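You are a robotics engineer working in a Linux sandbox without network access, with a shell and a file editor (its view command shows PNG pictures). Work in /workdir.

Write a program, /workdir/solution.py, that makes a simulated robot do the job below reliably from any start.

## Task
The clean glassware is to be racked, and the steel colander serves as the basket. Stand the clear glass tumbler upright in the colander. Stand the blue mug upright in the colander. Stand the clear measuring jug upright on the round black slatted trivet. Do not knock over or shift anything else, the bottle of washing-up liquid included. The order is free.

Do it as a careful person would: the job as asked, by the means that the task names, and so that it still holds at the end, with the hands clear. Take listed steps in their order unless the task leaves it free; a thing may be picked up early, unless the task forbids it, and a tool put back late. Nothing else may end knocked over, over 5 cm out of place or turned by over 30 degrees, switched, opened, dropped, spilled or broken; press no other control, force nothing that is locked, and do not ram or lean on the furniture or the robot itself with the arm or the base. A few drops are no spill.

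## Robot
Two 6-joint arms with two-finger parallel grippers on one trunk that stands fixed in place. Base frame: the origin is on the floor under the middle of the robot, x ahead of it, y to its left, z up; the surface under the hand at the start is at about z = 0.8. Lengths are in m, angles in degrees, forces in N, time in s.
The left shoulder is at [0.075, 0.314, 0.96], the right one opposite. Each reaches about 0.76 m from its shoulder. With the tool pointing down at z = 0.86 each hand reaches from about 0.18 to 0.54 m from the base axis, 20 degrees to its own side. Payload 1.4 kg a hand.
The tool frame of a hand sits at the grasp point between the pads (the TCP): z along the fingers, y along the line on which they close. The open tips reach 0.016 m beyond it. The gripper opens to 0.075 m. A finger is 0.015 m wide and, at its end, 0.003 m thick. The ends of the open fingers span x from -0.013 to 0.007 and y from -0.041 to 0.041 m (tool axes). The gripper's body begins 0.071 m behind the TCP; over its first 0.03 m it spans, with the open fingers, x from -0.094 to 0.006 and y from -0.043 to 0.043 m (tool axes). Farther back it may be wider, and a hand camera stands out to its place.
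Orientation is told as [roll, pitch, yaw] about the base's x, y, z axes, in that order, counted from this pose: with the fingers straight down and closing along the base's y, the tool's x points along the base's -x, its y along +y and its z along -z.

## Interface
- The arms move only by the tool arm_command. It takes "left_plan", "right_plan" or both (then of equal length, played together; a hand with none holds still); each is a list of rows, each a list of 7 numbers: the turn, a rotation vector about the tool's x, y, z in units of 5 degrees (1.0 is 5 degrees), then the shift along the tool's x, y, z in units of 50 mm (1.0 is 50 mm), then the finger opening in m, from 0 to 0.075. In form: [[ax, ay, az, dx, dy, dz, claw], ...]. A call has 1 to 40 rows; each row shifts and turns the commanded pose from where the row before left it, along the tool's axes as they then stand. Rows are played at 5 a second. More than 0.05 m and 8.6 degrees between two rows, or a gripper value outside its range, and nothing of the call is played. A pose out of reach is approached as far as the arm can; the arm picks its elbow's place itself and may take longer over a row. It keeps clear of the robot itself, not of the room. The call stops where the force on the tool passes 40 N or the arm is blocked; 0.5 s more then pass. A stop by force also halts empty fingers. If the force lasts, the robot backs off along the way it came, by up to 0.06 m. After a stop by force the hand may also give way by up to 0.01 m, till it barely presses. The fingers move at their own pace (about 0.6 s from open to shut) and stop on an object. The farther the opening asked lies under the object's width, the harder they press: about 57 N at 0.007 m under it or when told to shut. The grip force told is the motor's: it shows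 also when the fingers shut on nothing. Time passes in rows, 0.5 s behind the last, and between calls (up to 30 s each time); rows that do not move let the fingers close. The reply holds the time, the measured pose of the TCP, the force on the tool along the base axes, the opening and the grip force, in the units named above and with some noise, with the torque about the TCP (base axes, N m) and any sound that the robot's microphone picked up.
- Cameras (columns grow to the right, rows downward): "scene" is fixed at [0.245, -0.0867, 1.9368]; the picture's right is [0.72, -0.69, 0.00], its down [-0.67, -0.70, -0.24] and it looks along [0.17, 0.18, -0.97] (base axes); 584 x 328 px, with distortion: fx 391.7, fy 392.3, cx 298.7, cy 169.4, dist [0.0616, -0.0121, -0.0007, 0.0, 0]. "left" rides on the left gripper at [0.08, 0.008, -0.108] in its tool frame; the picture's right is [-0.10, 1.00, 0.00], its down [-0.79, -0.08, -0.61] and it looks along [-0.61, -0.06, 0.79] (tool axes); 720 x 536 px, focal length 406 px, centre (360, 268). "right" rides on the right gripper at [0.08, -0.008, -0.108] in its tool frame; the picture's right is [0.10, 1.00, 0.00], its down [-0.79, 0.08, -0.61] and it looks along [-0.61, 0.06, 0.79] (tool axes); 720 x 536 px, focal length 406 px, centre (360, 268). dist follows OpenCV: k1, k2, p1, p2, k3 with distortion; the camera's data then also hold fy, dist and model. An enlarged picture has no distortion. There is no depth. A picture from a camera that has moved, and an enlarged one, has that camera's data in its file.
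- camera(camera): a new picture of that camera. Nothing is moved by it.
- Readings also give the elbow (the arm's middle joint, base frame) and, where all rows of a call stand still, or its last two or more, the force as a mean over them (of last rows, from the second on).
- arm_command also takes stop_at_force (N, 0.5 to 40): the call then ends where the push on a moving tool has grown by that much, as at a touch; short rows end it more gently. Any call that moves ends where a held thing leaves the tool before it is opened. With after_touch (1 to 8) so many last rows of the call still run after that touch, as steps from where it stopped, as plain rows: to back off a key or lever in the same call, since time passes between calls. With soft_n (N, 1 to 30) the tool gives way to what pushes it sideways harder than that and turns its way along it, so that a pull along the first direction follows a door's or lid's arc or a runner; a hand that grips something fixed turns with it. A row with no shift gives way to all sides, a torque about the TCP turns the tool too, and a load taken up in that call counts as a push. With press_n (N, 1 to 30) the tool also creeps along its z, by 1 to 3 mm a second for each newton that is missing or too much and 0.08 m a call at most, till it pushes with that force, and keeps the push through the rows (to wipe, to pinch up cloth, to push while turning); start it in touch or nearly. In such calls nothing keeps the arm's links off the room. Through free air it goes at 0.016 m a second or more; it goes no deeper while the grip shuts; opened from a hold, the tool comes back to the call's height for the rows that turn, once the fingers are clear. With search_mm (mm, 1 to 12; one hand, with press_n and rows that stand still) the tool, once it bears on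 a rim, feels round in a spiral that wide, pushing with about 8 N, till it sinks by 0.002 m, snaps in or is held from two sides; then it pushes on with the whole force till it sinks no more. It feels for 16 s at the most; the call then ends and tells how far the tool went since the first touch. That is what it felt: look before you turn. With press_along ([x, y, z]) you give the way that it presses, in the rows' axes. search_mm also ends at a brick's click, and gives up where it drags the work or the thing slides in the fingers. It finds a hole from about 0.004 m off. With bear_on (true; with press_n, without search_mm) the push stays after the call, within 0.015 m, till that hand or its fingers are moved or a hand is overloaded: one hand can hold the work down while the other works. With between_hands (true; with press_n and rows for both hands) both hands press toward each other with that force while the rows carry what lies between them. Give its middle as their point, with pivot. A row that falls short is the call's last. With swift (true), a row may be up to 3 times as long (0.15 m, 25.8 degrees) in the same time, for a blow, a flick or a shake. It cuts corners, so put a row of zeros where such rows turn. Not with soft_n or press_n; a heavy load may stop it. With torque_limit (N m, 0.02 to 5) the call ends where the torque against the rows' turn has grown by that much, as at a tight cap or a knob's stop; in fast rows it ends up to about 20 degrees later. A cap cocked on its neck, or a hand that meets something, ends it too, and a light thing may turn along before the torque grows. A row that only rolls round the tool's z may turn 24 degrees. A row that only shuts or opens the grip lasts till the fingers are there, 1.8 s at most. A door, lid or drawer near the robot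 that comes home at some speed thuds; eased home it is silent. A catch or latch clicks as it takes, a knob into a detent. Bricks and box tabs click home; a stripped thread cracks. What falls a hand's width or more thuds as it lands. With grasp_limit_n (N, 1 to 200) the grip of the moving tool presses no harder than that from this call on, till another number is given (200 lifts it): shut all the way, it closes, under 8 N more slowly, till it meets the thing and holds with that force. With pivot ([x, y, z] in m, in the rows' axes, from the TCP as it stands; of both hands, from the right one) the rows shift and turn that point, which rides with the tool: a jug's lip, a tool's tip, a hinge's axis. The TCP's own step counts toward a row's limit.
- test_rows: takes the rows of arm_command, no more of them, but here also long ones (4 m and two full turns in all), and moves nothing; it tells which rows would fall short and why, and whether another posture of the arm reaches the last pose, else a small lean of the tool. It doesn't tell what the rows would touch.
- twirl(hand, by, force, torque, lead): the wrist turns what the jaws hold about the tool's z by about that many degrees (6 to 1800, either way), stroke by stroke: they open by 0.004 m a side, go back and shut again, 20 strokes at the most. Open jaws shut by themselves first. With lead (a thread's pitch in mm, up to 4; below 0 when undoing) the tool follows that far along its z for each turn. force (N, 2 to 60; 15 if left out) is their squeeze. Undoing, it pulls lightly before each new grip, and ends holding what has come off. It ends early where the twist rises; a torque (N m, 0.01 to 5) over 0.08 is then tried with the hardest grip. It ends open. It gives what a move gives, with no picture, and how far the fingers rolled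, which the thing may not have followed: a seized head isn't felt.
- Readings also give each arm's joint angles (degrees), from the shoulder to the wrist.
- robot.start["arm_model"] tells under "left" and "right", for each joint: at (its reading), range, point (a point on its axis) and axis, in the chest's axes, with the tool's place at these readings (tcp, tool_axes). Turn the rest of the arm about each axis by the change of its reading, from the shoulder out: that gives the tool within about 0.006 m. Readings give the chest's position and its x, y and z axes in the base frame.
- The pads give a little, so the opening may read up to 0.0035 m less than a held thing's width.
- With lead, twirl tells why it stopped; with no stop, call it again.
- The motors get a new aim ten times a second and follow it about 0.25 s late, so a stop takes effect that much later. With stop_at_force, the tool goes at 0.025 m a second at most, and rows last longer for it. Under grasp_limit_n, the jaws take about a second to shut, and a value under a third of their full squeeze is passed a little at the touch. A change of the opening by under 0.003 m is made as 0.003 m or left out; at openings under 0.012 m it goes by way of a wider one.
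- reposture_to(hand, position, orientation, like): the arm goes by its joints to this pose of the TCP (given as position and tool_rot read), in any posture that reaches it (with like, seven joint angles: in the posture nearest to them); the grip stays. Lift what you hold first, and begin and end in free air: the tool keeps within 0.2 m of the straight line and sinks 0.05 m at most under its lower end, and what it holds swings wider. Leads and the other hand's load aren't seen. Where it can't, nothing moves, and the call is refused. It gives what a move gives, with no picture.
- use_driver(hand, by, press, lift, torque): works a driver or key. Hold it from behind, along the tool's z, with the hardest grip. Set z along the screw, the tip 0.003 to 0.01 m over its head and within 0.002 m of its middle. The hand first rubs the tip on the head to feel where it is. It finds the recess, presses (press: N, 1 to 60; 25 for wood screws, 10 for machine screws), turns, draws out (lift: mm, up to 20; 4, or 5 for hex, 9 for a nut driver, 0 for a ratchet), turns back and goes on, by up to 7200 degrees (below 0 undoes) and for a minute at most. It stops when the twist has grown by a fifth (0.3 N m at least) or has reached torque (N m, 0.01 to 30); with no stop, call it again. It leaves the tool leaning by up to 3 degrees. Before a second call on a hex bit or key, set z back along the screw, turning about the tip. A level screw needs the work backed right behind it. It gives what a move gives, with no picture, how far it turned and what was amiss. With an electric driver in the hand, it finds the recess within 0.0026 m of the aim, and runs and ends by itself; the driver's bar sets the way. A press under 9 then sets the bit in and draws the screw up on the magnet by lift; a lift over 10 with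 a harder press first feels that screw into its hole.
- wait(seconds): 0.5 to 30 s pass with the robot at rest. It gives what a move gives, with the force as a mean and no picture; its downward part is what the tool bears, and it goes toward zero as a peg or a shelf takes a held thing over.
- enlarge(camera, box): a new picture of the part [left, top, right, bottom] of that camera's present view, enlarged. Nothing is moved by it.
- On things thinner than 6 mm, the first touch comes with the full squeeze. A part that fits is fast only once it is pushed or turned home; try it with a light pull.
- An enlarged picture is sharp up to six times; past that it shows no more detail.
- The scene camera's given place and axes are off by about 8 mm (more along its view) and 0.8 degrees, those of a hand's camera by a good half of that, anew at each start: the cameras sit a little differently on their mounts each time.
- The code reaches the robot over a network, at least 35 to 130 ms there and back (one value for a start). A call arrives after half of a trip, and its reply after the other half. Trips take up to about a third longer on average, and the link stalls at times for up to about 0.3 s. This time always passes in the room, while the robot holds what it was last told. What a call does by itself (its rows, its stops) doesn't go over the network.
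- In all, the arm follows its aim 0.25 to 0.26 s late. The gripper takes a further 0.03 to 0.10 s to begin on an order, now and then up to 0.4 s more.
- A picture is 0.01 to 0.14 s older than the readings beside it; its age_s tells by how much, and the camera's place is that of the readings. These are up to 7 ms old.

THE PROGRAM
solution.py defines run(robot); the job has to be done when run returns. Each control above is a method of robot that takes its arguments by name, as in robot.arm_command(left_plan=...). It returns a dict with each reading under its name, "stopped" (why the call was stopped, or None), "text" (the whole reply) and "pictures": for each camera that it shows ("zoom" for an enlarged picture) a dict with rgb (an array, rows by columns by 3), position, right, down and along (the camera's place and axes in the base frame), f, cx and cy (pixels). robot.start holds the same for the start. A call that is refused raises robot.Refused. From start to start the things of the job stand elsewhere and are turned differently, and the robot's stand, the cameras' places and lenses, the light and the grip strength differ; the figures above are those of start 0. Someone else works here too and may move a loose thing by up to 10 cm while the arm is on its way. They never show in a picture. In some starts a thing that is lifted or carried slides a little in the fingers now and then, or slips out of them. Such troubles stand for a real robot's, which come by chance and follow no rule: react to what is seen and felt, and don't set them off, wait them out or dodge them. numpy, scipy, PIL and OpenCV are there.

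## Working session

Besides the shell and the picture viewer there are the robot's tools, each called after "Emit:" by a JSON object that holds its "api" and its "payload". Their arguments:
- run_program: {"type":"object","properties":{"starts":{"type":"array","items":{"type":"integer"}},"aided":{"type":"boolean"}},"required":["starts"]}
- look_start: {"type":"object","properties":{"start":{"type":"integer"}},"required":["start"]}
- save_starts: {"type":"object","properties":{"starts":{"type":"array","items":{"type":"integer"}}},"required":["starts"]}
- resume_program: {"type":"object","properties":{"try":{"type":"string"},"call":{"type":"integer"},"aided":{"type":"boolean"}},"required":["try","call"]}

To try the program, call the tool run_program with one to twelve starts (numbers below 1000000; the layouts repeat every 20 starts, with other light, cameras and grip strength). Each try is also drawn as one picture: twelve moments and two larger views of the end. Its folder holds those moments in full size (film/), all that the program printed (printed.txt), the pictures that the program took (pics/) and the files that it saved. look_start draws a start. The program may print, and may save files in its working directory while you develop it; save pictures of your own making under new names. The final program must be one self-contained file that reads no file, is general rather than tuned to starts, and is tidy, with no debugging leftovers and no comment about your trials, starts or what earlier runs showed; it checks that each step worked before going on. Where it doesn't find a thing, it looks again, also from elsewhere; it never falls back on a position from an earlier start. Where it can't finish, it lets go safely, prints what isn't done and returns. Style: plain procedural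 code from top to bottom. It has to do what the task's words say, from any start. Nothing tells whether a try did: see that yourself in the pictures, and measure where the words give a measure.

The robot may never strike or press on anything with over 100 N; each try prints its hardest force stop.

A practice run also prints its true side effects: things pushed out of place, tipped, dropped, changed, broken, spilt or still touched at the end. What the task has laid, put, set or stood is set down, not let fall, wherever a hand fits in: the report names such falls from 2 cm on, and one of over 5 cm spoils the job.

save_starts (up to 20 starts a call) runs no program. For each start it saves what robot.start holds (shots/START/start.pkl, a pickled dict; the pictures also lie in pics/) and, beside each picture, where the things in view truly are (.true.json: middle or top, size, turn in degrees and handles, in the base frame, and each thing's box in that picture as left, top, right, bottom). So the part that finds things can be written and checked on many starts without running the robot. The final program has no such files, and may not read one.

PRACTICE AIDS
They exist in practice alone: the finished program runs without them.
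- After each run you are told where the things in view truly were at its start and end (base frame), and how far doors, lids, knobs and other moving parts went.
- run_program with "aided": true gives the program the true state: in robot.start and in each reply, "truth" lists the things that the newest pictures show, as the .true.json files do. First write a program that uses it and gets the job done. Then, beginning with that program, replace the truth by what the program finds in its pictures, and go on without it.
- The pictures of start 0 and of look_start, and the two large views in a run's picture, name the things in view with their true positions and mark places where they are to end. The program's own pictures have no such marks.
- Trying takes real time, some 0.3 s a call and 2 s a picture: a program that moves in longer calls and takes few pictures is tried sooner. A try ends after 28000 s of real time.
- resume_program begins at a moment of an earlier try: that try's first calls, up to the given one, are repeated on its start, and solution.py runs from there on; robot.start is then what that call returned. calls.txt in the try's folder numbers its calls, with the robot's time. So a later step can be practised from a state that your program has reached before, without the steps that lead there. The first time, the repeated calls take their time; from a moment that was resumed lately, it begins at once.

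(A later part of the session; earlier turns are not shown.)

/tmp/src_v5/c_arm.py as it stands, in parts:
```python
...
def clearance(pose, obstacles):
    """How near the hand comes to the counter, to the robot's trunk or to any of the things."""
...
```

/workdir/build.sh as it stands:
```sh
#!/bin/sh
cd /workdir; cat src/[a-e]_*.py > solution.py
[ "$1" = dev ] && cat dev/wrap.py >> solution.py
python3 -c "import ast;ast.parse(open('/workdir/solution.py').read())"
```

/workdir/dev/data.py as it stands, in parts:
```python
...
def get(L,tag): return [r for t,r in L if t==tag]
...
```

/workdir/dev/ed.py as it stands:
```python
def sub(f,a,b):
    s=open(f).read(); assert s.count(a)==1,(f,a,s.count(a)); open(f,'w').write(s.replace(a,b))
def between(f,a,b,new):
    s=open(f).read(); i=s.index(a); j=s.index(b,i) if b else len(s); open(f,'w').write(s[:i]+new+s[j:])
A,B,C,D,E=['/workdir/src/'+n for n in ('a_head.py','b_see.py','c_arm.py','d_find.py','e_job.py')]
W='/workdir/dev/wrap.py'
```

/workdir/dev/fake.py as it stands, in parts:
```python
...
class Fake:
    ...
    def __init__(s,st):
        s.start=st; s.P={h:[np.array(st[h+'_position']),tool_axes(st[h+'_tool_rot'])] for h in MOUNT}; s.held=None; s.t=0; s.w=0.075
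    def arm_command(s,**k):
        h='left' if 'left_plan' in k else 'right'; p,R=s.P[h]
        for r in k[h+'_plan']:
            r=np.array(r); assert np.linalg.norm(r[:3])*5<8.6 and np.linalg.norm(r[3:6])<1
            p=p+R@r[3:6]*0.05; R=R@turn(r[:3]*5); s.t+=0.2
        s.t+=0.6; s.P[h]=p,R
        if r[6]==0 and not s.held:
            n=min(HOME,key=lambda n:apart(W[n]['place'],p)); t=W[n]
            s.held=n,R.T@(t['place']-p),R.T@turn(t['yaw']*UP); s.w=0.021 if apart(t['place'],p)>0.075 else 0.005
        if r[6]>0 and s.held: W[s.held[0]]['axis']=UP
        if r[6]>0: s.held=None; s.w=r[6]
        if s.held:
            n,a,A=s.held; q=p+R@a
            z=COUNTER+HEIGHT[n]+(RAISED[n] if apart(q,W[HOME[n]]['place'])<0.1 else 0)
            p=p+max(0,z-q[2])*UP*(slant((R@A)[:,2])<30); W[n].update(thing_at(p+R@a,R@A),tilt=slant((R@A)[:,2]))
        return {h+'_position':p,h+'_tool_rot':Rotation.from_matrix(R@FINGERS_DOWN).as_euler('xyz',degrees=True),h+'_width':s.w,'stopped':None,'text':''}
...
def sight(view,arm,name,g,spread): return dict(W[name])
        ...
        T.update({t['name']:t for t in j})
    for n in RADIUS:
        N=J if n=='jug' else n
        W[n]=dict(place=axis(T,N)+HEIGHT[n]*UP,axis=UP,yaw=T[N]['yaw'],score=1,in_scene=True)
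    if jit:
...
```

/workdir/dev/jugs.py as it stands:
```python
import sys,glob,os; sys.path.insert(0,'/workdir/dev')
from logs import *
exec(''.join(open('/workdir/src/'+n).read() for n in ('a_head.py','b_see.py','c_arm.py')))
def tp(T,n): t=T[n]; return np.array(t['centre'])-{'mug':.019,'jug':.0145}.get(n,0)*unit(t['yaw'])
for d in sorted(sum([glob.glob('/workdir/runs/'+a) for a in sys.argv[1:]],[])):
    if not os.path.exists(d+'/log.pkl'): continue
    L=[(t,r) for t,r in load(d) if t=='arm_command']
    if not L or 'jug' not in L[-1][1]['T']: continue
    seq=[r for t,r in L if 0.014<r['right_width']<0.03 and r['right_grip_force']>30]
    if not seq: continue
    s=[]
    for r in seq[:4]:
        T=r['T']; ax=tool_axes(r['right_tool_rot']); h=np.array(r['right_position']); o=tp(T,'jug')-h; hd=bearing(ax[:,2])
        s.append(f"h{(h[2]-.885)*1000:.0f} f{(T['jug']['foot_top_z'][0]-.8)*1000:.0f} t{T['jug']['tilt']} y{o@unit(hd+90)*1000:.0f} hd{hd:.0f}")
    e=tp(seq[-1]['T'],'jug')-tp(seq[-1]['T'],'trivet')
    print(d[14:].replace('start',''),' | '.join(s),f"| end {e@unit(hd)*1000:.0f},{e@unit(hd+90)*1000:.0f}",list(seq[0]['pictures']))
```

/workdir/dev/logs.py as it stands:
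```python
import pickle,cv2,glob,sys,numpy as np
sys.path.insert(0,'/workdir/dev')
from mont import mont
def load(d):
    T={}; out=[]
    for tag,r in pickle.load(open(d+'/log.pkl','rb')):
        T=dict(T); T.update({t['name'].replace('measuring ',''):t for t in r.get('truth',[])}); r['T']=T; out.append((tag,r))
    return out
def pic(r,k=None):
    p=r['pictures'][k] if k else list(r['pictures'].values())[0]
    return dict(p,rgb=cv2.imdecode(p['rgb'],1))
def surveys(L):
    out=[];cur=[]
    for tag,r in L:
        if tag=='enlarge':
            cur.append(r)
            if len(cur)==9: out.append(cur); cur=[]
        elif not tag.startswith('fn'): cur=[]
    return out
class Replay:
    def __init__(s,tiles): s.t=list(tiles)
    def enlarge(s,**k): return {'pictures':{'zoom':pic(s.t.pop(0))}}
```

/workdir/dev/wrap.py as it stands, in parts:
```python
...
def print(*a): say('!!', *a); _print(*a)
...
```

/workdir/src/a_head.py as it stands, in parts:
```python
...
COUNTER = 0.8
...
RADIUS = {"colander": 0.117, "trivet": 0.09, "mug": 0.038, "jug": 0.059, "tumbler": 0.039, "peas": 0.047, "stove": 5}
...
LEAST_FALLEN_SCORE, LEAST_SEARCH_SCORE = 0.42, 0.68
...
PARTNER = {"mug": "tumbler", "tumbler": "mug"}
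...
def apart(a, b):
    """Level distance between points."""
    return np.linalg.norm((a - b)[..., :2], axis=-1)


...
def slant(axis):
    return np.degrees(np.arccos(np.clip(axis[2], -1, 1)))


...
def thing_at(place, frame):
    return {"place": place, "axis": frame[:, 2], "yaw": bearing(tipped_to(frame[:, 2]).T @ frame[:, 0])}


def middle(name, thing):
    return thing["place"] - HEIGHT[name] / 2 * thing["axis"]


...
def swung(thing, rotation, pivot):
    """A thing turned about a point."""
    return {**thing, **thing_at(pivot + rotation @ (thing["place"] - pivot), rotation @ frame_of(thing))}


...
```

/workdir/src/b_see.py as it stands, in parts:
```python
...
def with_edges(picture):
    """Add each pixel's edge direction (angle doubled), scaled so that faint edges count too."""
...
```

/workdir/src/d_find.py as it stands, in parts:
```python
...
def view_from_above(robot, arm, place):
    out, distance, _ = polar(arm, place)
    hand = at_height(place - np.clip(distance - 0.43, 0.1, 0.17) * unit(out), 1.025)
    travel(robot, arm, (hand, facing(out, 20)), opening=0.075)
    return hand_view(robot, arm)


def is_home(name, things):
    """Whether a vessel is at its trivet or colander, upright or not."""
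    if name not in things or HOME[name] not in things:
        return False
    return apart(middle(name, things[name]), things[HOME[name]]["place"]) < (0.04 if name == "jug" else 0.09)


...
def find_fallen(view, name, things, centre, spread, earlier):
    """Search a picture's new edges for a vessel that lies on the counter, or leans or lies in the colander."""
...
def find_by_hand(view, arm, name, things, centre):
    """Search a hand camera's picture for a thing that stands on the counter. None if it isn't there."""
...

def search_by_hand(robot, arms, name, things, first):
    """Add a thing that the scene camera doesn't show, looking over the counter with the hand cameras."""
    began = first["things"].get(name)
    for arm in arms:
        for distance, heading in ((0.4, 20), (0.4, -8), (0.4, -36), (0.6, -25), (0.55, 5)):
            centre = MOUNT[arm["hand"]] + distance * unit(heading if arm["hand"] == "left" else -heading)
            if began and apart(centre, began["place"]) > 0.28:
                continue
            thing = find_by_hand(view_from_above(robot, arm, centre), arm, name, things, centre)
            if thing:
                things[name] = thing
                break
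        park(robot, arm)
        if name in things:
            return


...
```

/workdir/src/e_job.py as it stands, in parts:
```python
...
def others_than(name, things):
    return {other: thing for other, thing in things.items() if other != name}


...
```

View /tmp/f.png

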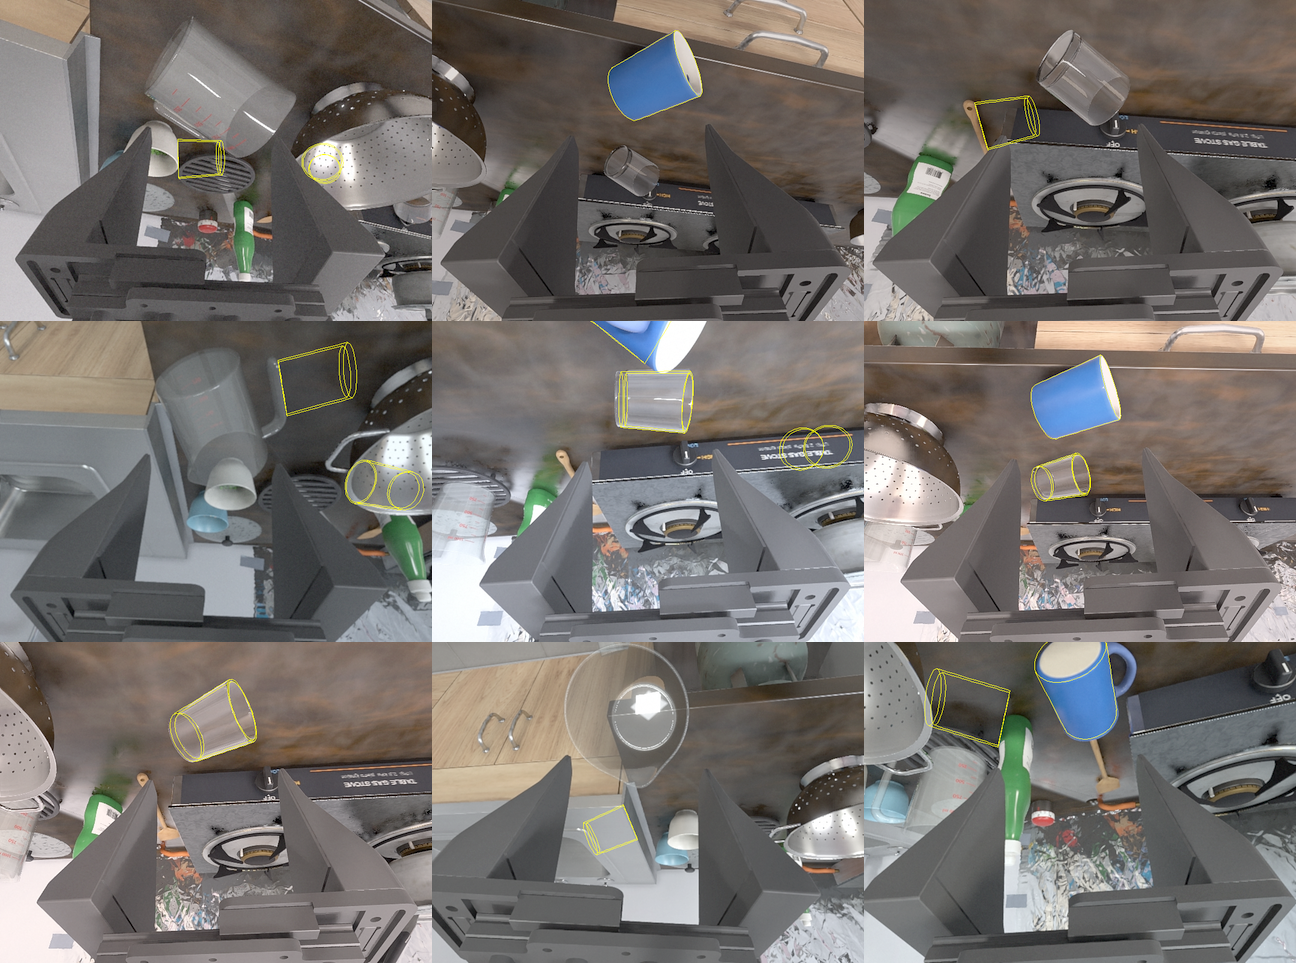

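```bash
cd /workdir && cat > /tmp/e.py <<'EOF'
import sys; sys.path.insert(0,'/workdir/dev')
from ed import *
sub(D,'''def search_by_hand(''','''def find_lying_by_hand(view, arm, name, things, centre, earlier):
    """The same for a vessel on its side. An earlier picture of that camera tells which edges are the hand's own."""
    fit = find_fallen(view, name, things, centre, [0.18, 0.18, 0.003], with_edges(earlier)["edges"])
    if not fit or is_home(name, {**things, name: fit}):
        return None
    thing = sight(view, arm, name, [swung(fit, arm["skew"].T, arm["place"])], (0.01, 0.01, 0.01))
    flat = abs(middle(name, thing)[2] - COUNTER - RADIUS[name]) < 0.018 and abs(slant(thing["axis"]) - 88) < 10
    return thing if flat and thing["score"] > LEAST_SEARCH_SCORE else None


def search_by_hand(''')
sub(D,'''((0.4, 20), (0.4, -8), (0.4, -36), (0.6, -25), (0.55, 5))''','''((0.4, 20), (0.4, -8), (0.4, -36), (0.5, 42), (0.6, -25), (0.55, 5))''')
sub(D,'''            if began and apart(centre, began["place"]) > 0.28:
                continue
            thing = find_by_hand(view_from_above(robot, arm, centre), arm, name, things, centre)
''','''            if began and apart(centre, began["place"]) > 0.3:
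                continue
            view = view_from_above(robot, arm, centre)
            thing = find_by_hand(view, arm, name, things, centre)
            if began and name in PARTNER and not thing:
                thing = find_lying_by_hand(view, arm, name, things, centre, robot.start["pictures"][arm["hand"]])
''')
F='/workdir/dev/fake.py'
sub(F,'''    for n in RADIUS:
        N=J if n=='jug' else n
''','''    for n in list(RADIUS)[:6]:
        N={'jug':J,'peas':'cup of peas'}.get(n,n)
''')
sub(F,'''s.t+=0.2
''','''s.t+=0.2
            if s.held and s.w==0.021:
                t=thing_at(p+R@s.held[1],R@s.held[2]); s.jt=max(s.jt,slant(t['axis'])); s.jc=min(s.jc,clearance((p,R),others_than('jug',W)))
''')
sub(F,'s.held=None; s.t=0;','s.held=None; s.jt=0; s.jc=1; s.t=0;')
sub(F,'''cpu {time.process_time()-t0:.1f}\'''','''jt{F.jt:.0f} jc{F.jc*1000:.0f} my{T["mug"]["yaw"]:.0f}\'''')
EOF
python3 /tmp/e.py && time python3 dev/fake.py
```

```text
0 171s jt0 jc21 my-1 | jug r42 d28 ro82 ti12 g57 > r31 d-176 ro73 ti12 g90 L0 | jug r30 d-145 ro42 ti40 g28 > r60 d-162 ro0 ti40 g29 L0 | mug r32 d89 ro26 ti20 g43 > r47 d66 ro2 ti20 g25 L0 | tum r48 d114 ro6 ti20 g47 > r42 d77 ro0 ti18 g-10 L3
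1 169s jt0 jc27 my107 | jug r39 d-23 ro64 ti12 g51 > r30 d-125 ro34 ti12 g94 L0 | jug r26 d-160 ro0 ti40 g14 > r58 d-156 ro0 ti40 g39 L0 | mug r27 d-72 ro7 ti20 g37 > r39 d-135 ro4 ti20 g16 L0 | tum r37 d111 ro5 ti20 g47 > r33 d86 ro0 ti18 g-5 L3
2 176s jt0 jc25 my84 | jug r44 d56 ro54 ti12 g45 > r35 d164 ro54 ti12 g48 L0 | jug r32 d-163 ro19 ti40 g29 > r59 d-146 ro21 ti40 g31 L0 | mug r46 d18 ro73 ti20 g9 > r52 d75 ro9 ti20 g25 L0 | tum r41 d109 ro5 ti20 g47 > r52 d75 ro0 ti20 g-14 L3
3 176s jt1 jc15 my-161 | jug r40 d-51 ro55 ti12 g61 > r35 d-106 ro4 ti12 g93 L0 | jug r31 d-133 ro66 ti46 g54 > r63 d-148 ro14 ti46 g31 L0 | mug r33 d99 ro6 ti20 g42 > r52 d59 ro1 ti20 g25 L0 | tum r46 d105 ro6 ti20 g47 > r48 d70 ro1 ti19 g-13 L3
4 174s jt2 jc23 my21 | jug r38 d-142 ro45 ti12 g94 > r45 d-60 ro38 ti12 g93 L0 | jug r34 d-169 ro0 ti52 g40 > r66 d-149 ro8 ti52 g24 L0 | mug r34 d92 ro16 ti20 g27 > r54 d78 ro2 ti20 g25 L0 | tum r43 d99 ro24 ti20 g47 > r49 d88 ro2 ti18 g-10 L3
5 171s jt0 jc24 my152 | jug r46 d-38 ro63 ti12 g81 > r37 d-147 ro44 ti12 g94 L0 | jug r33 d-174 ro0 ti49 g28 > r65 d-163 ro0 ti49 g31 L0 | mug r41 d78 ro44 ti20 g53 > r49 d79 ro9 ti20 g25 L0 | tum r45 d106 ro6 ti20 g47 > r48 d79 ro0 ti20 g-14 L3
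6 168s jt2 jc36 my-22 | jug r42 d-142 ro34 ti12 g93 > r48 d-72 ro35 ti12 g74 L0 | jug r38 d-178 ro0 ti40 g71 > r61 d-166 ro0 ti40 g42 L0 | mug r34 d84 ro16 ti20 g53 > r51 d68 ro1 ti20 g25 L0 | tum r54 d105 ro6 ti20 g47 > r47 d78 ro0 ti19 g-13 L3
7 135s jt1 jc24 my-105 | jug r36 d166 ro41 ti43 g33 > r62 d-148 ro10 ti43 g27 L0 | mug r33 d91 ro36 ti20 g43 > r50 d75 ro3 ti20 g25 L0 | tum r48 d108 ro14 ti20 g47 > r43 d87 ro2 ti18 g-5 L3
8 175s jt1 jc25 my81 | jug r44 d-7 ro91 ti12 g46 > r37 d-107 ro2 ti12 g93 L0 | jug r31 d-144 ro40 ti40 g46 > r60 d-147 ro15 ti40 g29 L0 | mug r37 d-51 ro54 ti20 g27 > r51 d-139 ro4 ti20 g9 L0 | tum r49 d110 ro6 ti20 g47 > r46 d81 ro1 ti18 g-10 L3
9 171s jt2 jc23 my65 | jug r41 d1 ro91 ti12 g43 > r33 d-105 ro7 ti12 g94 L0 | jug r28 d-136 ro44 ti43 g23 > r62 d-140 ro20 ti43 g28 L0 | mug r38 d134 ro15 ti20 g53 > r52 d70 ro2 ti20 g25 L0 | tum r41 d97 ro5 ti20 g47 > r46 d81 ro1 ti18 g-10 L3
10 141s jt1 jc31 my-9 | jug r36 d146 ro46 ti46 g56 > r63 d-167 ro0 ti46 g36 L0 | mug r36 d98 ro15 ti20 g53 > r52 d67 ro1 ti20 g25 L0 | tum r49 d101 ro6 ti20 g47 > r48 d77 ro1 ti19 g-13 L3
11 174s jt3 jc32 my51 | jug r44 d-15 ro73 ti12 g94 > r33 d-157 ro69 ti12 g94 L0 | jug r35 d-102 ro92 ti55 g62 > r68 d-160 ro0 ti55 g36 L0 | mug r39 d122 ro5 ti20 g53 > r49 d85 ro2 ti20 g25 L0 | tum r52 d110 ro4 ti20 g47 > r43 d96 ro1 ti18 g-10 L3
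12 173s jt0 jc10 my-25 | jug r36 d-155 ro44 ti12 g68 > r44 d-67 ro43 ti12 g88 L0 | jug r32 d178 ro0 ti40 g25 > r59 d-151 ro15 ti40 g22 L0 | mug r30 d92 ro17 ti20 g43 > r51 d59 ro1 ti20 g25 L0 | tum r44 d106 ro6 ti20 g47 > r50 d69 ro0 ti20 g-14 L3
13 166s jt1 jc24 my167 | jug r36 d-116 ro23 ti12 g93 > r41 d-72 ro21 ti12 g93 L0 | jug r32 d-148 ro19 ti43 g33 > r62 d-148 ro10 ti43 g27 L0 | mug r36 d89 ro35 ti20 g42 > r48 d75 ro1 ti20 g25 L0 | tum r46 d114 ro4 ti20 g47 > r47 d85 ro0 ti20 g-14 L3
14 174s jt1 jc25 my131 | jug r40 d-59 ro36 ti12 g69 > r33 d-168 ro77 ti12 g70 L0 | jug r35 d-106 ro83 ti40 g71 > r60 d-147 ro15 ti40 g29 L0 | mug r35 d58 ro45 ti20 g42 > r50 d80 ro9 ti20 g25 L0 | tum r48 d106 ro6 ti20 g47 > r49 d80 ro0 ti20 g-14 L3
15 135s jt0 jc25 my-71 | jug r35 d178 ro11 ti40 g47 > r60 d-147 ro15 ti40 g29 L0 | mug r31 d106 ro6 ti20 g43 > r52 d70 ro3 ti20 g25 L0 | tum r48 d106 ro6 ti20 g47 > r45 d82 ro3 ti18 g-5 L3
16 170s jt1 jc20 my65 | jug r36 d95 ro28 ti12 g43 > r31 d151 ro27 ti12 g56 L0 | jug r26 d-168 ro0 ti43 g7 > r62 d-152 ro10 ti43 g23 L0 | mug r40 d132 ro15 ti20 g53 > r52 d70 ro2 ti20 g25 L0 | tum r44 d105 ro5 ti20 g46 > r46 d81 ro1 ti18 g-10 L3
17 168s jt0 jc27 my142 | jug r33 d141 ro22 ti12 g43 > r36 d107 ro12 ti12 g25 L0 | jug r29 d-142 ro42 ti40 g23 > r58 d-166 ro0 ti40 g29 L0 | mug r39 d71 ro44 ti20 g53 > r48 d74 ro9 ti20 g25 L0 | tum r48 d105 ro6 ti20 g47 > r47 d74 ro0 ti20 g-14 L3
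18 205s jt2 jc28 my89 | jug r39 d-90 ro18 ti12 g87 > r33 d-177 ro76 ti12 g61 L0 | jug r40 d-80 ro27 ti12 g78 > r37 d-110 ro2 ti12 g94 L0 | jug r31 d-147 ro40 ti49 g36 > r63 d-139 ro24 ti49 g29 L0 | mug r48 d22 ro63 ti20 g9 > r53 d72 ro9 ti20 g25 L0 | tum r47 d105 ro4 ti20 g47 > r52 d71 ro1 ti20 g-14 L3
19 174s jt0 jc23 my177 | jug r39 d-8 ro99 ti12 g93 > r28 d-153 ro37 ti12 g94 L0 | jug r24 d175 ro0 ti40 g14 > r59 d-146 ro21 ti40 g31 L0 | mug r39 d91 ro5 ti20 g42 > r53 d65 ro1 ti20 g25 L0 | tum r48 d103 ro6 ti20 g47 > r52 d75 ro0 ti20 g-14 L3
real	1m17.195s
user	1m17.153s
sys	0m0.172s
```

```bash
cd /workdir && ./build.sh dev && awk 'length>120{print FILENAME": "FNR}' src/*.py; python3 -m pyflakes solution.py 2>&1 | head
```

```text
src/e_job.py: 171
python3.13: No module named pyflakes
```

Emit:
{"api": "run_program", "payload": {"starts": [142,144,147,148,153,159], "aided": true}}

```text
start 142: the program ran to its end; ended at 227 s after 165 calls; force stops 0; side effects: none; picture: runs/033_start142/film.png
truly, at the start (base frame, m): tumbler middle [0.468, 0.367, 0.846], turned 149.0 degrees; colander middle [0.5, 0.0, 0.862], turned -90.0 degrees; mug middle [0.478, 0.231, 0.847], turned 84.0 degrees; measuring jug middle [0.462, -0.268, 0.872], turned 89.0 degrees; trivet middle [0.72, -0.13, 0.809], turned -90.0 degrees; washing-up liquid middle [0.888, 0.032, 0.912], turned 56.0 degrees; top counter unit drawer middle [0.56, 0.555, 0.684], slid to 0.0 (shut 0.0, open 0.475); cup of peas middle [0.63, -0.29, 0.838], turned -90.0 degrees; right burner knob middle [0.639, 0.382, 0.851], turned to 0.0 degrees (shut 0.0, open 160.0); left burner knob middle [0.639, 0.75, 0.851], turned to 0.0 degrees (shut 0.0, open 160.0); second counter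 unit drawer middle [0.56, 0.555, 0.562], slid to 0.0 (shut 0.0, open 0.475)
truly, at the end (base frame, m): tumbler middle [0.522, 0.041, 0.894], turned 104.0 degrees; colander middle [0.5, 0.0, 0.862], turned -90.0 degrees; mug middle [0.473, -0.01, 0.872], turned 130.0 degrees; measuring jug middle [0.717, -0.133, 0.89], turned -147.0 degrees; trivet middle [0.72, -0.13, 0.809], turned -90.0 degrees; washing-up liquid middle [0.888, 0.032, 0.912], turned 56.0 degrees
truly, parts that move: top counter unit drawer slides from 0 (shut) to 475 (open) mm: 0 at the start, 0 to 0 on the way, 0 at the end; right burner knob turns from 0 (shut) to 160 (open) degrees: 0 at the start, 0 to 0 on the way, 0 at the end; left burner knob turns from 0 (shut) to 160 (open) degrees: 0 at the start, 0 to 0 on the way, 0 at the end; second counter unit drawer slides from 0 (shut) to 475 (open) mm: 0 at the start, 0 to 0 on the way, 0 at the end; dial turns from 0 (shut) to 355 (open) degrees: 0 at the start, 0 to 0 on the way, 0 at the end
END jug off 0.010 z 0.818 tilt 0; mug off 0.029 z 0.825 tilt 4; tumbler off 0.047 z 0.848 tilt 1; m-t 0.075

start 144: the program ran to its end; ended at 220 s after 166 calls; force stops 0; side effects: none; picture: runs/033_start144/film.png
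truly, at the start (base frame, m): tumbler middle [0.459, 0.442, 0.846], turned -178.0 degrees; colander middle [0.55, 0.1, 0.862], turned -90.0 degrees; mug middle [0.417, 0.322, 0.847], turned 21.0 degrees; measuring jug middle [0.479, -0.206, 0.872], turned 108.0 degrees; trivet middle [0.77, -0.03, 0.809], turned -90.0 degrees; washing-up liquid middle [0.791, 0.124, 0.912], turned 160.0 degrees; cup of peas middle [0.68, -0.19, 0.838], turned -90.0 degrees; top counter unit drawer middle [0.61, 0.655, 0.684], slid to 0.0 (shut 0.0, open 0.475); right burner knob middle [0.689, 0.482, 0.851], turned to 0.0 degrees (shut 0.0, open 160.0)
truly, at the end (base frame, m): tumbler middle [0.543, 0.145, 0.892], turned 155.0 degrees; colander middle [0.55, 0.1, 0.862], turned -90.0 degrees; mug middle [0.573, 0.073, 0.871], turned 5.0 degrees; measuring jug middle [0.768, -0.036, 0.89], turned -143.0 degrees; trivet middle [0.77, -0.03, 0.809], turned -90.0 degrees; washing-up liquid middle [0.791, 0.124, 0.912], turned 160.0 degrees
truly, parts that move: top counter unit drawer slides from 0 (shut) to 475 (open) mm: 0 at the start, 0 to 0 on the way, 0 at the end; right burner knob turns from 0 (shut) to 160 (open) degrees: 0 at the start, 0 to 0 on the way, 0 at the end; dial turns from 0 (shut) to 355 (open) degrees: 0 at the start, 0 to 0 on the way, 0 at the end; left burner knob turns from 0 (shut) to 160 (open) degrees: 0 at the start, 0 to 0 on the way, 0 at the end
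END jug off 0.010 z 0.818 tilt 0; mug off 0.029 z 0.824 tilt 5; tumbler off 0.046 z 0.846 tilt 1; m-t 0.074

start 147: the program ran to its end; ended at 174 s after 135 calls; force stops 0; side effects: none; picture: runs/033_start147/film.png
truly, at the start (base frame, m): tumbler middle [0.511, 0.447, 0.846], turned 116.0 degrees; colander middle [0.5, 0.1, 0.862], turned -90.0 degrees; mug middle [0.352, 0.395, 0.847], turned -105.0 degrees; measuring jug middle [0.457, -0.158, 0.872], turned 166.0 degrees; trivet middle [0.72, -0.03, 0.809], turned -90.0 degrees; washing-up liquid middle [0.874, 0.139, 0.912], turned -166.0 degrees; cup of peas middle [0.63, -0.19, 0.838], turned -90.0 degrees; cup of sweetcorn middle [0.755, -0.235, 0.838], turned -90.0 degrees; top counter unit drawer middle [0.56, 0.655, 0.684], slid to 0.0 (shut 0.0, open 0.475); right burner knob middle [0.639, 0.482, 0.851], turned to 0.0 degrees (shut 0.0, open 160.0); second counter unit drawer middle [0.56, 0.655, 0.562], slid to 0.0 (shut 0.0, open 0.475)
truly, at the end (base frame, m): tumbler middle [0.485, 0.143, 0.893], turned 73.0 degrees; colander middle [0.5, 0.1, 0.862], turned -90.0 degrees; mug middle [0.497, 0.059, 0.871], turned -130.0 degrees; measuring jug middle [0.717, -0.034, 0.89], turned -141.0 degrees; trivet middle [0.72, -0.03, 0.809], turned -90.0 degrees; washing-up liquid middle [0.874, 0.139, 0.912], turned -166.0 degrees
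truly, parts that move: top counter unit drawer slides from 0 (shut) to 475 (open) mm: 0 at the start, 0 to 0 on the way, 0 at the end; right burner knob turns from 0 (shut) to 160 (open) degrees: 0 at the start, 0 to 0 on the way, 0 at the end; second counter unit drawer slides from 0 (shut) to 475 (open) mm: 0 at the start, 0 to 0 on the way, 0 at the end; dial turns from 0 (shut) to 355 (open) degrees: 0 at the start, 0 to 0 on the way, 0 at the end; left burner knob turns from 0 (shut) to 160 (open) degrees: 0 at the start, 0 to 0 on the way, 0 at the end
END jug off 0.010 z 0.818 tilt 0; mug off 0.028 z 0.824 tilt 5; tumbler off 0.046 z 0.847 tilt 3; m-t 0.074

start 148: the program ran to its end; ended at 216 s after 166 calls; force stops 0; side effects: none; picture: runs/033_start148/film.png
truly, at the start (base frame, m): tumbler middle [0.562, 0.305, 0.846], turned -68.0 degrees; colander middle [0.5, 0.05, 0.862], turned -90.0 degrees; mug middle [0.409, 0.312, 0.847], turned 81.0 degrees; measuring jug middle [0.457, -0.27, 0.872], turned -44.0 degrees; trivet middle [0.72, -0.08, 0.809], turned -90.0 degrees; washing-up liquid middle [0.772, 0.073, 0.912], turned 163.0 degrees; cup of peas middle [0.63, -0.24, 0.838], turned -90.0 degrees; top counter unit drawer middle [0.56, 0.605, 0.684], slid to 0.0 (shut 0.0, open 0.475); right burner knob middle [0.639, 0.432, 0.851], turned to 0.0 degrees (shut 0.0, open 160.0); cup of sweetcorn middle [0.755, -0.285, 0.838], turned -90.0 degrees; second counter unit drawer middle [0.56, 0.605, 0.562], slid to 0.0 (shut 0.0, open 0.475); left burner knob middle [0.639, 0.8, 0.851], turned to 0.0 degrees (shut 0.0, open 160.0)
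truly, at the end (base frame, m): tumbler middle [0.491, 0.095, 0.892], turned -111.0 degrees; colander middle [0.5, 0.05, 0.862], turned -90.0 degrees; mug middle [0.527, 0.02, 0.871], turned -8.0 degrees; measuring jug middle [0.712, -0.089, 0.89], turned -147.0 degrees; trivet middle [0.72, -0.08, 0.809], turned -90.0 degrees; washing-up liquid middle [0.772, 0.073, 0.912], turned 163.0 degrees
truly, parts that move: top counter unit drawer slides from 0 (shut) to 475 (open) mm: 0 at the start, 0 to 0 on the way, 0 at the end; right burner knob turns from 0 (shut) to 160 (open) degrees: 0 at the start, 0 to 0 on the way, 0 at the end; second counter unit drawer slides from 0 (shut) to 475 (open) mm: 0 at the start, 0 to 0 on the way, 0 at the end; left burner knob turns from 0 (shut) to 160 (open) degrees: 0 at the start, 0 to 0 on the way, 0 at the end; dial turns from 0 (shut) to 355 (open) degrees: 0 at the start, 0 to 0 on the way, 0 at the end
END jug off 0.004 z 0.818 tilt 0; mug off 0.029 z 0.824 tilt 5; tumbler off 0.046 z 0.846 tilt 3; m-t 0.074

start 153: the program ran to its end; ended at 176 s after 135 calls; force stops 0; side effects: none; picture: runs/033_start153/film.png
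truly, at the start (base frame, m): tumbler middle [0.511, 0.413, 0.846], turned -39.0 degrees; colander middle [0.5, 0.1, 0.862], turned -90.0 degrees; mug middle [0.372, 0.421, 0.847], turned 167.0 degrees; measuring jug middle [0.428, -0.178, 0.872], turned 168.0 degrees; trivet middle [0.72, -0.03, 0.809], turned -90.0 degrees; washing-up liquid middle [0.664, 0.115, 0.912], turned 82.0 degrees; cup of peas middle [0.63, -0.19, 0.838], turned -90.0 degrees; top counter unit drawer middle [0.56, 0.655, 0.684], slid to 0.0 (shut 0.0, open 0.475); right burner knob middle [0.639, 0.482, 0.851], turned to 0.0 degrees (shut 0.0, open 160.0); second counter unit drawer middle [0.56, 0.655, 0.562], slid to 0.0 (shut 0.0, open 0.475)
truly, at the end (base frame, m): tumbler middle [0.515, 0.143, 0.893], turned -70.0 degrees; colander middle [0.5, 0.1, 0.862], turned -90.0 degrees; mug middle [0.474, 0.081, 0.872], turned 151.0 degrees; measuring jug middle [0.715, -0.034, 0.89], turned -148.0 degrees; trivet middle [0.72, -0.03, 0.809], turned -90.0 degrees; washing-up liquid middle [0.664, 0.115, 0.912], turned 82.0 degrees
truly, parts that move: top counter unit drawer slides from 0 (shut) to 475 (open) mm: 0 at the start, 0 to 0 on the way, 0 at the end; right burner knob turns from 0 (shut) to 160 (open) degrees: 0 at the start, 0 to 0 on the way, 0 at the end; second counter unit drawer slides from 0 (shut) to 475 (open) mm: 0 at the start, 0 to 0 on the way, 0 at the end; dial turns from 0 (shut) to 355 (open) degrees: 0 at the start, 0 to 0 on the way, 0 at the end; left burner knob turns from 0 (shut) to 160 (open) degrees: 0 at the start, 0 to 0 on the way, 0 at the end
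END jug off 0.008 z 0.818 tilt 0; mug off 0.030 z 0.825 tilt 5; tumbler off 0.046 z 0.847 tilt 3; m-t 0.075

start 159: the program ran to its end; ended at 409 s after 279 calls; force stops 0; side effects: none; picture: runs/033_start159/film.png
truly, at the start (base frame, m): tumbler middle [0.544, 0.24, 0.846], turned 84.0 degrees; colander middle [0.5, 0.0, 0.862], turned -90.0 degrees; mug middle [0.428, 0.244, 0.847], turned 177.0 degrees; measuring jug middle [0.4, -0.338, 0.872], turned -40.0 degrees; trivet middle [0.72, -0.13, 0.809], turned -90.0 degrees; washing-up liquid middle [0.855, 0.03, 0.912], turned -100.0 degrees; cup of peas middle [0.63, -0.29, 0.838], turned -90.0 degrees; cup of sweetcorn middle [0.755, -0.335, 0.838], turned -90.0 degrees; right burner knob middle [0.639, 0.382, 0.851], turned to 0.0 degrees (shut 0.0, open 160.0); top counter unit drawer middle [0.56, 0.555, 0.684], slid to 0.0 (shut 0.0, open 0.475)
truly, at the end (base frame, m): tumbler middle [0.526, 0.037, 0.892], turned 38.0 degrees; colander middle [0.5, 0.0, 0.862], turned -90.0 degrees; mug middle [0.468, -0.011, 0.872], turned 141.0 degrees; measuring jug middle [0.715, -0.137, 0.89], turned -140.0 degrees; trivet middle [0.72, -0.13, 0.809], turned -90.0 degrees; washing-up liquid middle [0.855, 0.03, 0.912], turned -100.0 degrees
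truly, parts that move: right burner knob turns from 0 (shut) to 160 (open) degrees: 0 at the start, 0 to 0 on the way, 0 at the end; top counter unit drawer slides from 0 (shut) to 475 (open) mm: 0 at the start, 0 to 0 on the way, 0 at the end; dial turns from 0 (shut) to 355 (open) degrees: 0 at the start, 0 to 0 on the way, 0 at the end
END jug off 0.007 z 0.818 tilt 0; mug off 0.029 z 0.825 tilt 5; tumbler off 0.045 z 0.846 tilt 2; m-t 0.074
```

```bash
cd /workdir && python3 dev/jugs.py '033_*'; cat > dev/bumps.py <<'EOF'
import sys,glob,os; sys.path.insert(0,'/workdir/dev')
from logs import *
for d in sorted(sum([glob.glob('/workdir/runs/'+a) for a in sys.argv[1:]],[])):
    L=[(t,r) for t,r in load(d) if not t.startswith('fn')]; a,b=L[10][1]['T'],L[-1][1]['T']
    print(d[14:],{n[:12]:(np.round(np.subtract(b[n]['centre'],a[n]['centre'])*1000).astype(int).tolist(),b[n]['yaw']-a[n]['yaw']) for n in a if 'yaw' in a[n] and n not in('mug','jug','tumbler') and (a[n]['centre']!=b[n]['centre'] or a[n]['yaw']!=b[n]['yaw'])})
EOF
python3 dev/bumps.py '033_*'; cat runs/033_start159/printed.txt; python3 dev/slips.py '033_*'; grep -n "!!\|== work\|check_hold " runs/033_start159/trace.txt | cut -c1-150
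```

```text
033_142 h0 f0 t0 y-11 hd20 | h36 f22 t4 y-12 hd22 | h48 f41 t2 y-9 hd29 | h62 f63 t1 y-5 hd37 | end 1,5 []
033_144 h1 f0 t0 y4 hd-0 | h36 f22 t4 y4 hd-1 | h48 f36 t3 y4 hd23 | h56 f46 t2 y1 hd37 | end 3,-3 []
033_147 h2 f0 t0 y7 hd-17 | h44 f33 t3 y9 hd-19 | h51 f44 t2 y1 hd36 | h59 f51 t2 y2 hd35 | end 3,2 []
033_148 h2 f0 t0 y-0 hd27 | h42 f13 t9 y-3 hd28 | h50 f36 t4 y0 hd32 | h62 f48 t4 y1 hd34 | end -1,-1 []
033_153 h5 f0 t0 y6 hd-13 | h43 f29 t3 y9 hd-15 | h157 f132 t7 y-6 hd37 | h151 f146 t9 y1 hd33 | end 3,-2 []
033_159 h6 f0 t0 y4 hd-7 | h46 f31 t3 y4 hd-7 | h56 f43 t3 y3 hd10 | h68 f59 t1 y0 hd36 | end 4,0 []
033_start142 {}
033_start144 {}
033_start147 {}
033_start148 {}
033_start153 {}
033_start159 {}
END jug off 0.007 z 0.818 tilt 0; mug off 0.029 z 0.825 tilt 5; tumbler off 0.045 z 0.846 tilt 2; m-t 0.074
4:== work jug
18:    check_hold jug slid 0 swung 1 depth 38
33:== work jug
46:    check_hold jug slid 0 swung 1 depth 36
61:== work jug
72:    check_hold jug slid -0 swung 1 depth 59
74:    check_hold jug slid -0 swung 1 depth 59
77:    check_hold jug slid 0 swung 1 depth 59
96:== work mug
107:    check_hold mug slid 2 swung 2 depth 23
112:    check_hold mug slid 1 swung 1 depth 22
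132:== work tumbler
143:    check_hold tumbler slid 2 swung 2 depth 24
148:    check_hold tumbler slid -0 swung 0 depth 24
171:== work jug
187:    check_hold jug slid 0 swung 0 depth 20
190:    check_hold jug slid 0 swung 0 depth 20
205:== work jug
216:    check_hold jug slid -0 swung 1 depth 58
218:    check_hold jug slid -0 swung 1 depth 58
221:    check_hold jug slid -0 swung 0 depth 58
244:!! END jug off 0.007 z 0.818 tilt 0; mug off 0.029 z 0.825 tilt 5; tumbler off 0.045 z 0.846 tilt 2; m-t 0.074
```

```bash
cd /workdir && sed -n 1,22p runs/033_start153/trace.txt | grep -v "^[0-9]" | cut -c1-330; echo; grep -n "survey" runs/033_start159/trace.txt | cut -c1-330; sed -n 166,204p runs/033_start159/trace.txt | cut -c1-150
```

```text
    survey col [0.498 0.087 0.925] 0.99 | tri [ 0.713 -0.045  0.818] 1.59 | pea [ 0.623 -0.206  0.875] 1.65 | mug [0.385 0.403 0.895] 1.46 y168 | jug [ 0.435 -0.194  0.945] 1.21 y168 | tum [0.508 0.396 0.892] 0.91
== work jug
    mount right (-1, 6, 3)
    sight jug [ 0.434 -0.186  0.94 ] err [-9. -5. -4.] slant 4.5@-12 yaw 167 s 0.71
    look_at jug [ 0.44  -0.188  0.947] err [-3. -7.  3.] slant 0.0@0 yaw 167 s 0.71 skew 4.5@-12
    moved_by colander [-0.007 -0.004  0.   ]
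    moved_by jug [0. 0. 0.]
    check_hold jug slid 0 swung 1 depth 57
    check_hold jug slid 0 swung 5 depth 57
    moved_by trivet [0. 0. 0.]
    check_hold jug slid 0 swung 0 depth 57

3:    survey col [0.49  0.009 0.925] 0.86 | tri [ 0.71  -0.118  0.818] 0.98 | pea [ 0.621 -0.278  0.875] 1.30 | mug [0.433 0.265 0.895] 1.40 y-180 | jug [ 0.376 -0.32   0.945] 1.01 y-41 | tum [0.533 0.256 0.892] 0.60
32:    survey col [0.491 0.009 0.925] 0.87 | tri [ 0.71  -0.118  0.818] 0.99 | pea [ 0.621 -0.278  0.875] 1.30 | mug [0.433 0.265 0.895] 1.41 y-180 | jug [ 0.379 -0.314  0.945] 1.05 y-122 | tum [0.533 0.258 0.892] 0.59
60:    survey col [0.49  0.009 0.925] 0.86 | tri [ 0.71  -0.118  0.818] 0.97 | pea [ 0.621 -0.278  0.875] 1.30 | mug [0.433 0.265 0.895] 1.40 y-180 | jug [ 0.381 -0.318  0.945] 1.04 y175 | tum [0.533 0.258 0.892] 0.58
91:    survey col [0.489 0.009 0.925] 0.87 | tri [ 0.709 -0.119  0.818] 0.87 | pea [ 0.621 -0.278  0.875] 1.30 | mug [0.433 0.265 0.895] 1.41 y-180 | jug [ 0.722 -0.115  0.963] 0.74 y-139 | tum [0.532 0.256 0.892] 0.59
126:    survey col [0.487 0.008 0.925] 0.90 | tri [ 0.709 -0.119  0.818] 0.86 | pea [ 0.621 -0.278  0.875] 1.30 | mug [ 0.471 -0.003  0.917] 1.37 y147 | jug [ 0.722 -0.115  0.963] 0.76 y-140 | tum [0.533 0.258 0.892] 0.60
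163:    survey col [0.488 0.008 0.925] 0.91 | tri [ 0.709 -0.118  0.818] 0.86 | pea [ 0.621 -0.278  0.875] 1.30 | mug [ 0.465 -0.008  0.917] 1.26 y141 | jug [ 0.726 -0.11   0.938] 0.59 TIP23@-115 y-138 | tum [0.515 0.049 0.944] 0.88
204:    survey col [0.487 0.009 0.925] 0.90 | tri [ 0.71  -0.118  0.818] 0.98 | pea [ 0.621 -0.278  0.875] 1.30 | mug [ 0.465 -0.008  0.917] 1.25 y141 | jug [ 0.377 -0.331  0.945] 1.06 y178 | tum [0.515 0.049 0.944] 0.88
235:    survey col [0.487 0.009 0.925] 0.91 | tri [ 0.709 -0.118  0.818] 0.86 | pea [ 0.621 -0.278  0.875] 1.30 | mug [ 0.465 -0.008  0.917] 1.25 y141 | jug [ 0.716 -0.117  0.963] 0.76 y-139 | tum [0.515 0.049 0.944] 0.88
    look_at colander [ 0.492 -0.004  0.932] err [-8. -4.  8.] slant 0.0@0 yaw -87 s 1.07 skew 1.6@125
    sight mug [ 0.474 -0.03   0.924] err [-9. -7.  5.] slant 5.0@-146 yaw 145 s 1.07
    look_at mug [ 0.474 -0.03   0.924] err [-9. -7.  5.] slant 5.0@-146 yaw 145 s 1.07 skew 1.6@125
    sight tumbler [0.52  0.029 0.942] err [-6. -8.  4.] slant 2.8@166 yaw 12 s 0.80
    look_at tumbler [0.52  0.029 0.942] err [-6. -8.  4.] slant 2.8@166 yaw 12 s 0.80 skew 1.6@125
== work jug
197 t276 park l23 [0.153 0.559 1.068] e [ 1  6 -2] [ -1 -14  70] F [2 3 2] w 0.075 jug[ 0.732 -0.125  0.963]t0 
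198 t282 view_from_above r24 [ 0.576 -0.137  1.031] e [ 0 -1  6] [  1 -36  17] F [-1 -1  1] w 0.075 jug[ 0.732 -0.125  0.963]t0 
    sight jug [ 0.727 -0.131  0.967] err [-4. -6.  4.] slant 1.4@-82 yaw -142 s 0.87
    look_at jug [ 0.727 -0.131  0.967] err [-4. -6.  4.] slant 1.4@-82 yaw -142 s 0.87 skew 1.1@-33
200 t286 take r7 [ 0.676 -0.203  1.055] e [ 1  2 -7] [  5 -59  11] F [2 1 0] w 0.04 jug[ 0.732 -0.125  0.963]t0 
    sight jug [ 0.733 -0.125  0.969] err [1. 0. 6.] slant 1.8@-105 yaw -141 s 0.48
    look_at jug [ 0.733 -0.125  0.969] err [1. 0. 6.] slant 1.8@-105 yaw -141 s 0.48 skew 1.1@-33
202 t289 take r4 [ 0.712 -0.191  1.028] e [ 0 -2  7] [  4 -61  11] F [5 0 3] w 0.04 jug[ 0.732 -0.125  0.963]t0 
    sight jug [ 0.732 -0.123  0.968] err [-0.  3.  5.] slant 2.4@-96 yaw -137 s 0.44
    look_at jug [ 0.732 -0.123  0.968] err [-0.  3.  5.] slant 2.4@-96 yaw -137 s 0.44 skew 1.1@-33
204 t293 close_on r9 [ 0.762 -0.173  0.957] e [ 0 -2  9] [  6 -66  10] F [-3 -1  0] w 0.04 jug[ 0.732 -0.125  0.963]t0 
205 t294 close_on r5 [ 0.764 -0.17   0.949] e [ 1 -2  9] [  6 -66  10] F [6 0 1] w 0.04 jug[ 0.732 -0.125  0.963]t0 
206 t296 close_on r1 [ 0.764 -0.169  0.946] e [ 2 -1  6] [  6 -66   9] F [4 0 1] w 0.0142 jug[ 0.734 -0.128  0.964]t0 
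207 t298 stand_up r7 [ 0.763 -0.17   1.019] e [ -1  -1 -31] [  6 -73  10] F [8 1 0] w 0.012 jug[ 0.745 -0.13   1.026]t11 
    sight jug [ 0.759 -0.118  1.056] err [14. 12. 30.] slant 10.1@178 yaw -139 s 0.21
    check_hold jug slid 0 swung 0 depth 20
209 t306 stand_on_counter r29 [ 0.377 -0.377  0.998] e [-4  0 -7] [ -1 -64 -13] F [1 1 0] w 0.0119 jug[ 0.369 -0.331  1.01 ]t8 
    sight jug [ 0.395 -0.327  1.025] err [26.  4. 15.] slant 1.3@168 yaw -165 s 0.23
    check_hold jug slid 0 swung 0 depth 20
211 t307 set_down r2 [ 0.377 -0.377  0.987] e [-4  0 -9] [ -1 -63 -13] F [0 1 0] w 0.0119 jug[ 0.369 -0.331  0.999]t8 
212 t308 set_down r3 [ 0.38  -0.377  0.977] e [-5  0 -9] [  0 -65 -14] F [-1  0  1] w 0.0119 jug[ 0.375 -0.332  0.988]t8 
213 t309 set_down r2 [ 0.381 -0.377  0.969] e [-5  0 -8] [  0 -65 -14] F [ 0 -1  0] w 0.0119 jug[ 0.375 -0.332  0.98 ]t8 
214 t310 set_down r2 [ 0.381 -0.376  0.961] e [-4  1 -8] [  0 -66 -14] F [-1  0  2] w 0.0119 jug[ 0.376 -0.332  0.972]t8 
215 t311 set_down r2 [ 0.381 -0.376  0.954] e [-4  1 -8] [  0 -65 -14] F [0 0 1] w 0.0119 jug[ 0.376 -0.332  0.965]t8 
216 t312 set_down r2 [ 0.382 -0.377  0.946] e [-3  1 -8] [  0 -66 -14] F [-1 -1  1] w 0.0119 jug[ 0.377 -0.332  0.957]t8 
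217 t313 set_down r2 [ 0.383 -0.377  0.94 ] e [-3  0 -5] [  0 -66 -14] F [-1  1  2] w 0.0118 jug[ 0.378 -0.332  0.951]t8 
218 t314 set_down r2 [ 0.386 -0.377  0.939] e [1 0 1] [  1 -68 -15] F [0 0 3] w 0.0118 jug[ 0.384 -0.331  0.95 ]t7 
219 t315 set_down r2 [ 0.39  -0.378  0.939] e [ 5 -1  9] [  2 -69 -16] F [ 0 -1  4] w 0.0118 jug[ 0.39  -0.331  0.95 ]t8 
220 t316 let_go r3 [ 0.39  -0.378  0.939] e [0 0 0] [  2 -69 -16] F [-2 -2  1] w 0.0118 jug[ 0.39  -0.331  0.95 ]t8 
221 t317 let_go r1 [ 0.39  -0.378  0.939] e [0 0 0] [  2 -69 -16] F [-2  0  0] w 0.0317 jug[ 0.392 -0.338  0.947]t1 
222 t319 let_go r7 [ 0.364 -0.372  1.006] e [ 1 -1 -4] [  2 -69 -16] F [ 0  0 -3] w 0.0317 jug[ 0.389 -0.34   0.945]t0 
223 t323 park r19 [ 0.153 -0.554  1.07 ] e [ 0 -1  0] [ -1 -14 -70] F [-1  3 -3] w 0.0317 jug[ 0.389 -0.34   0.945]t0 
    survey col [0.487 0.009 0.925] 0.90 | tri [ 0.71  -0.118  0.818] 0.98 | pea [ 0.621 -0.278  0.875] 1.30 | mug [ 0.465 -0.008  0.917] 1.25 y141 | j
```

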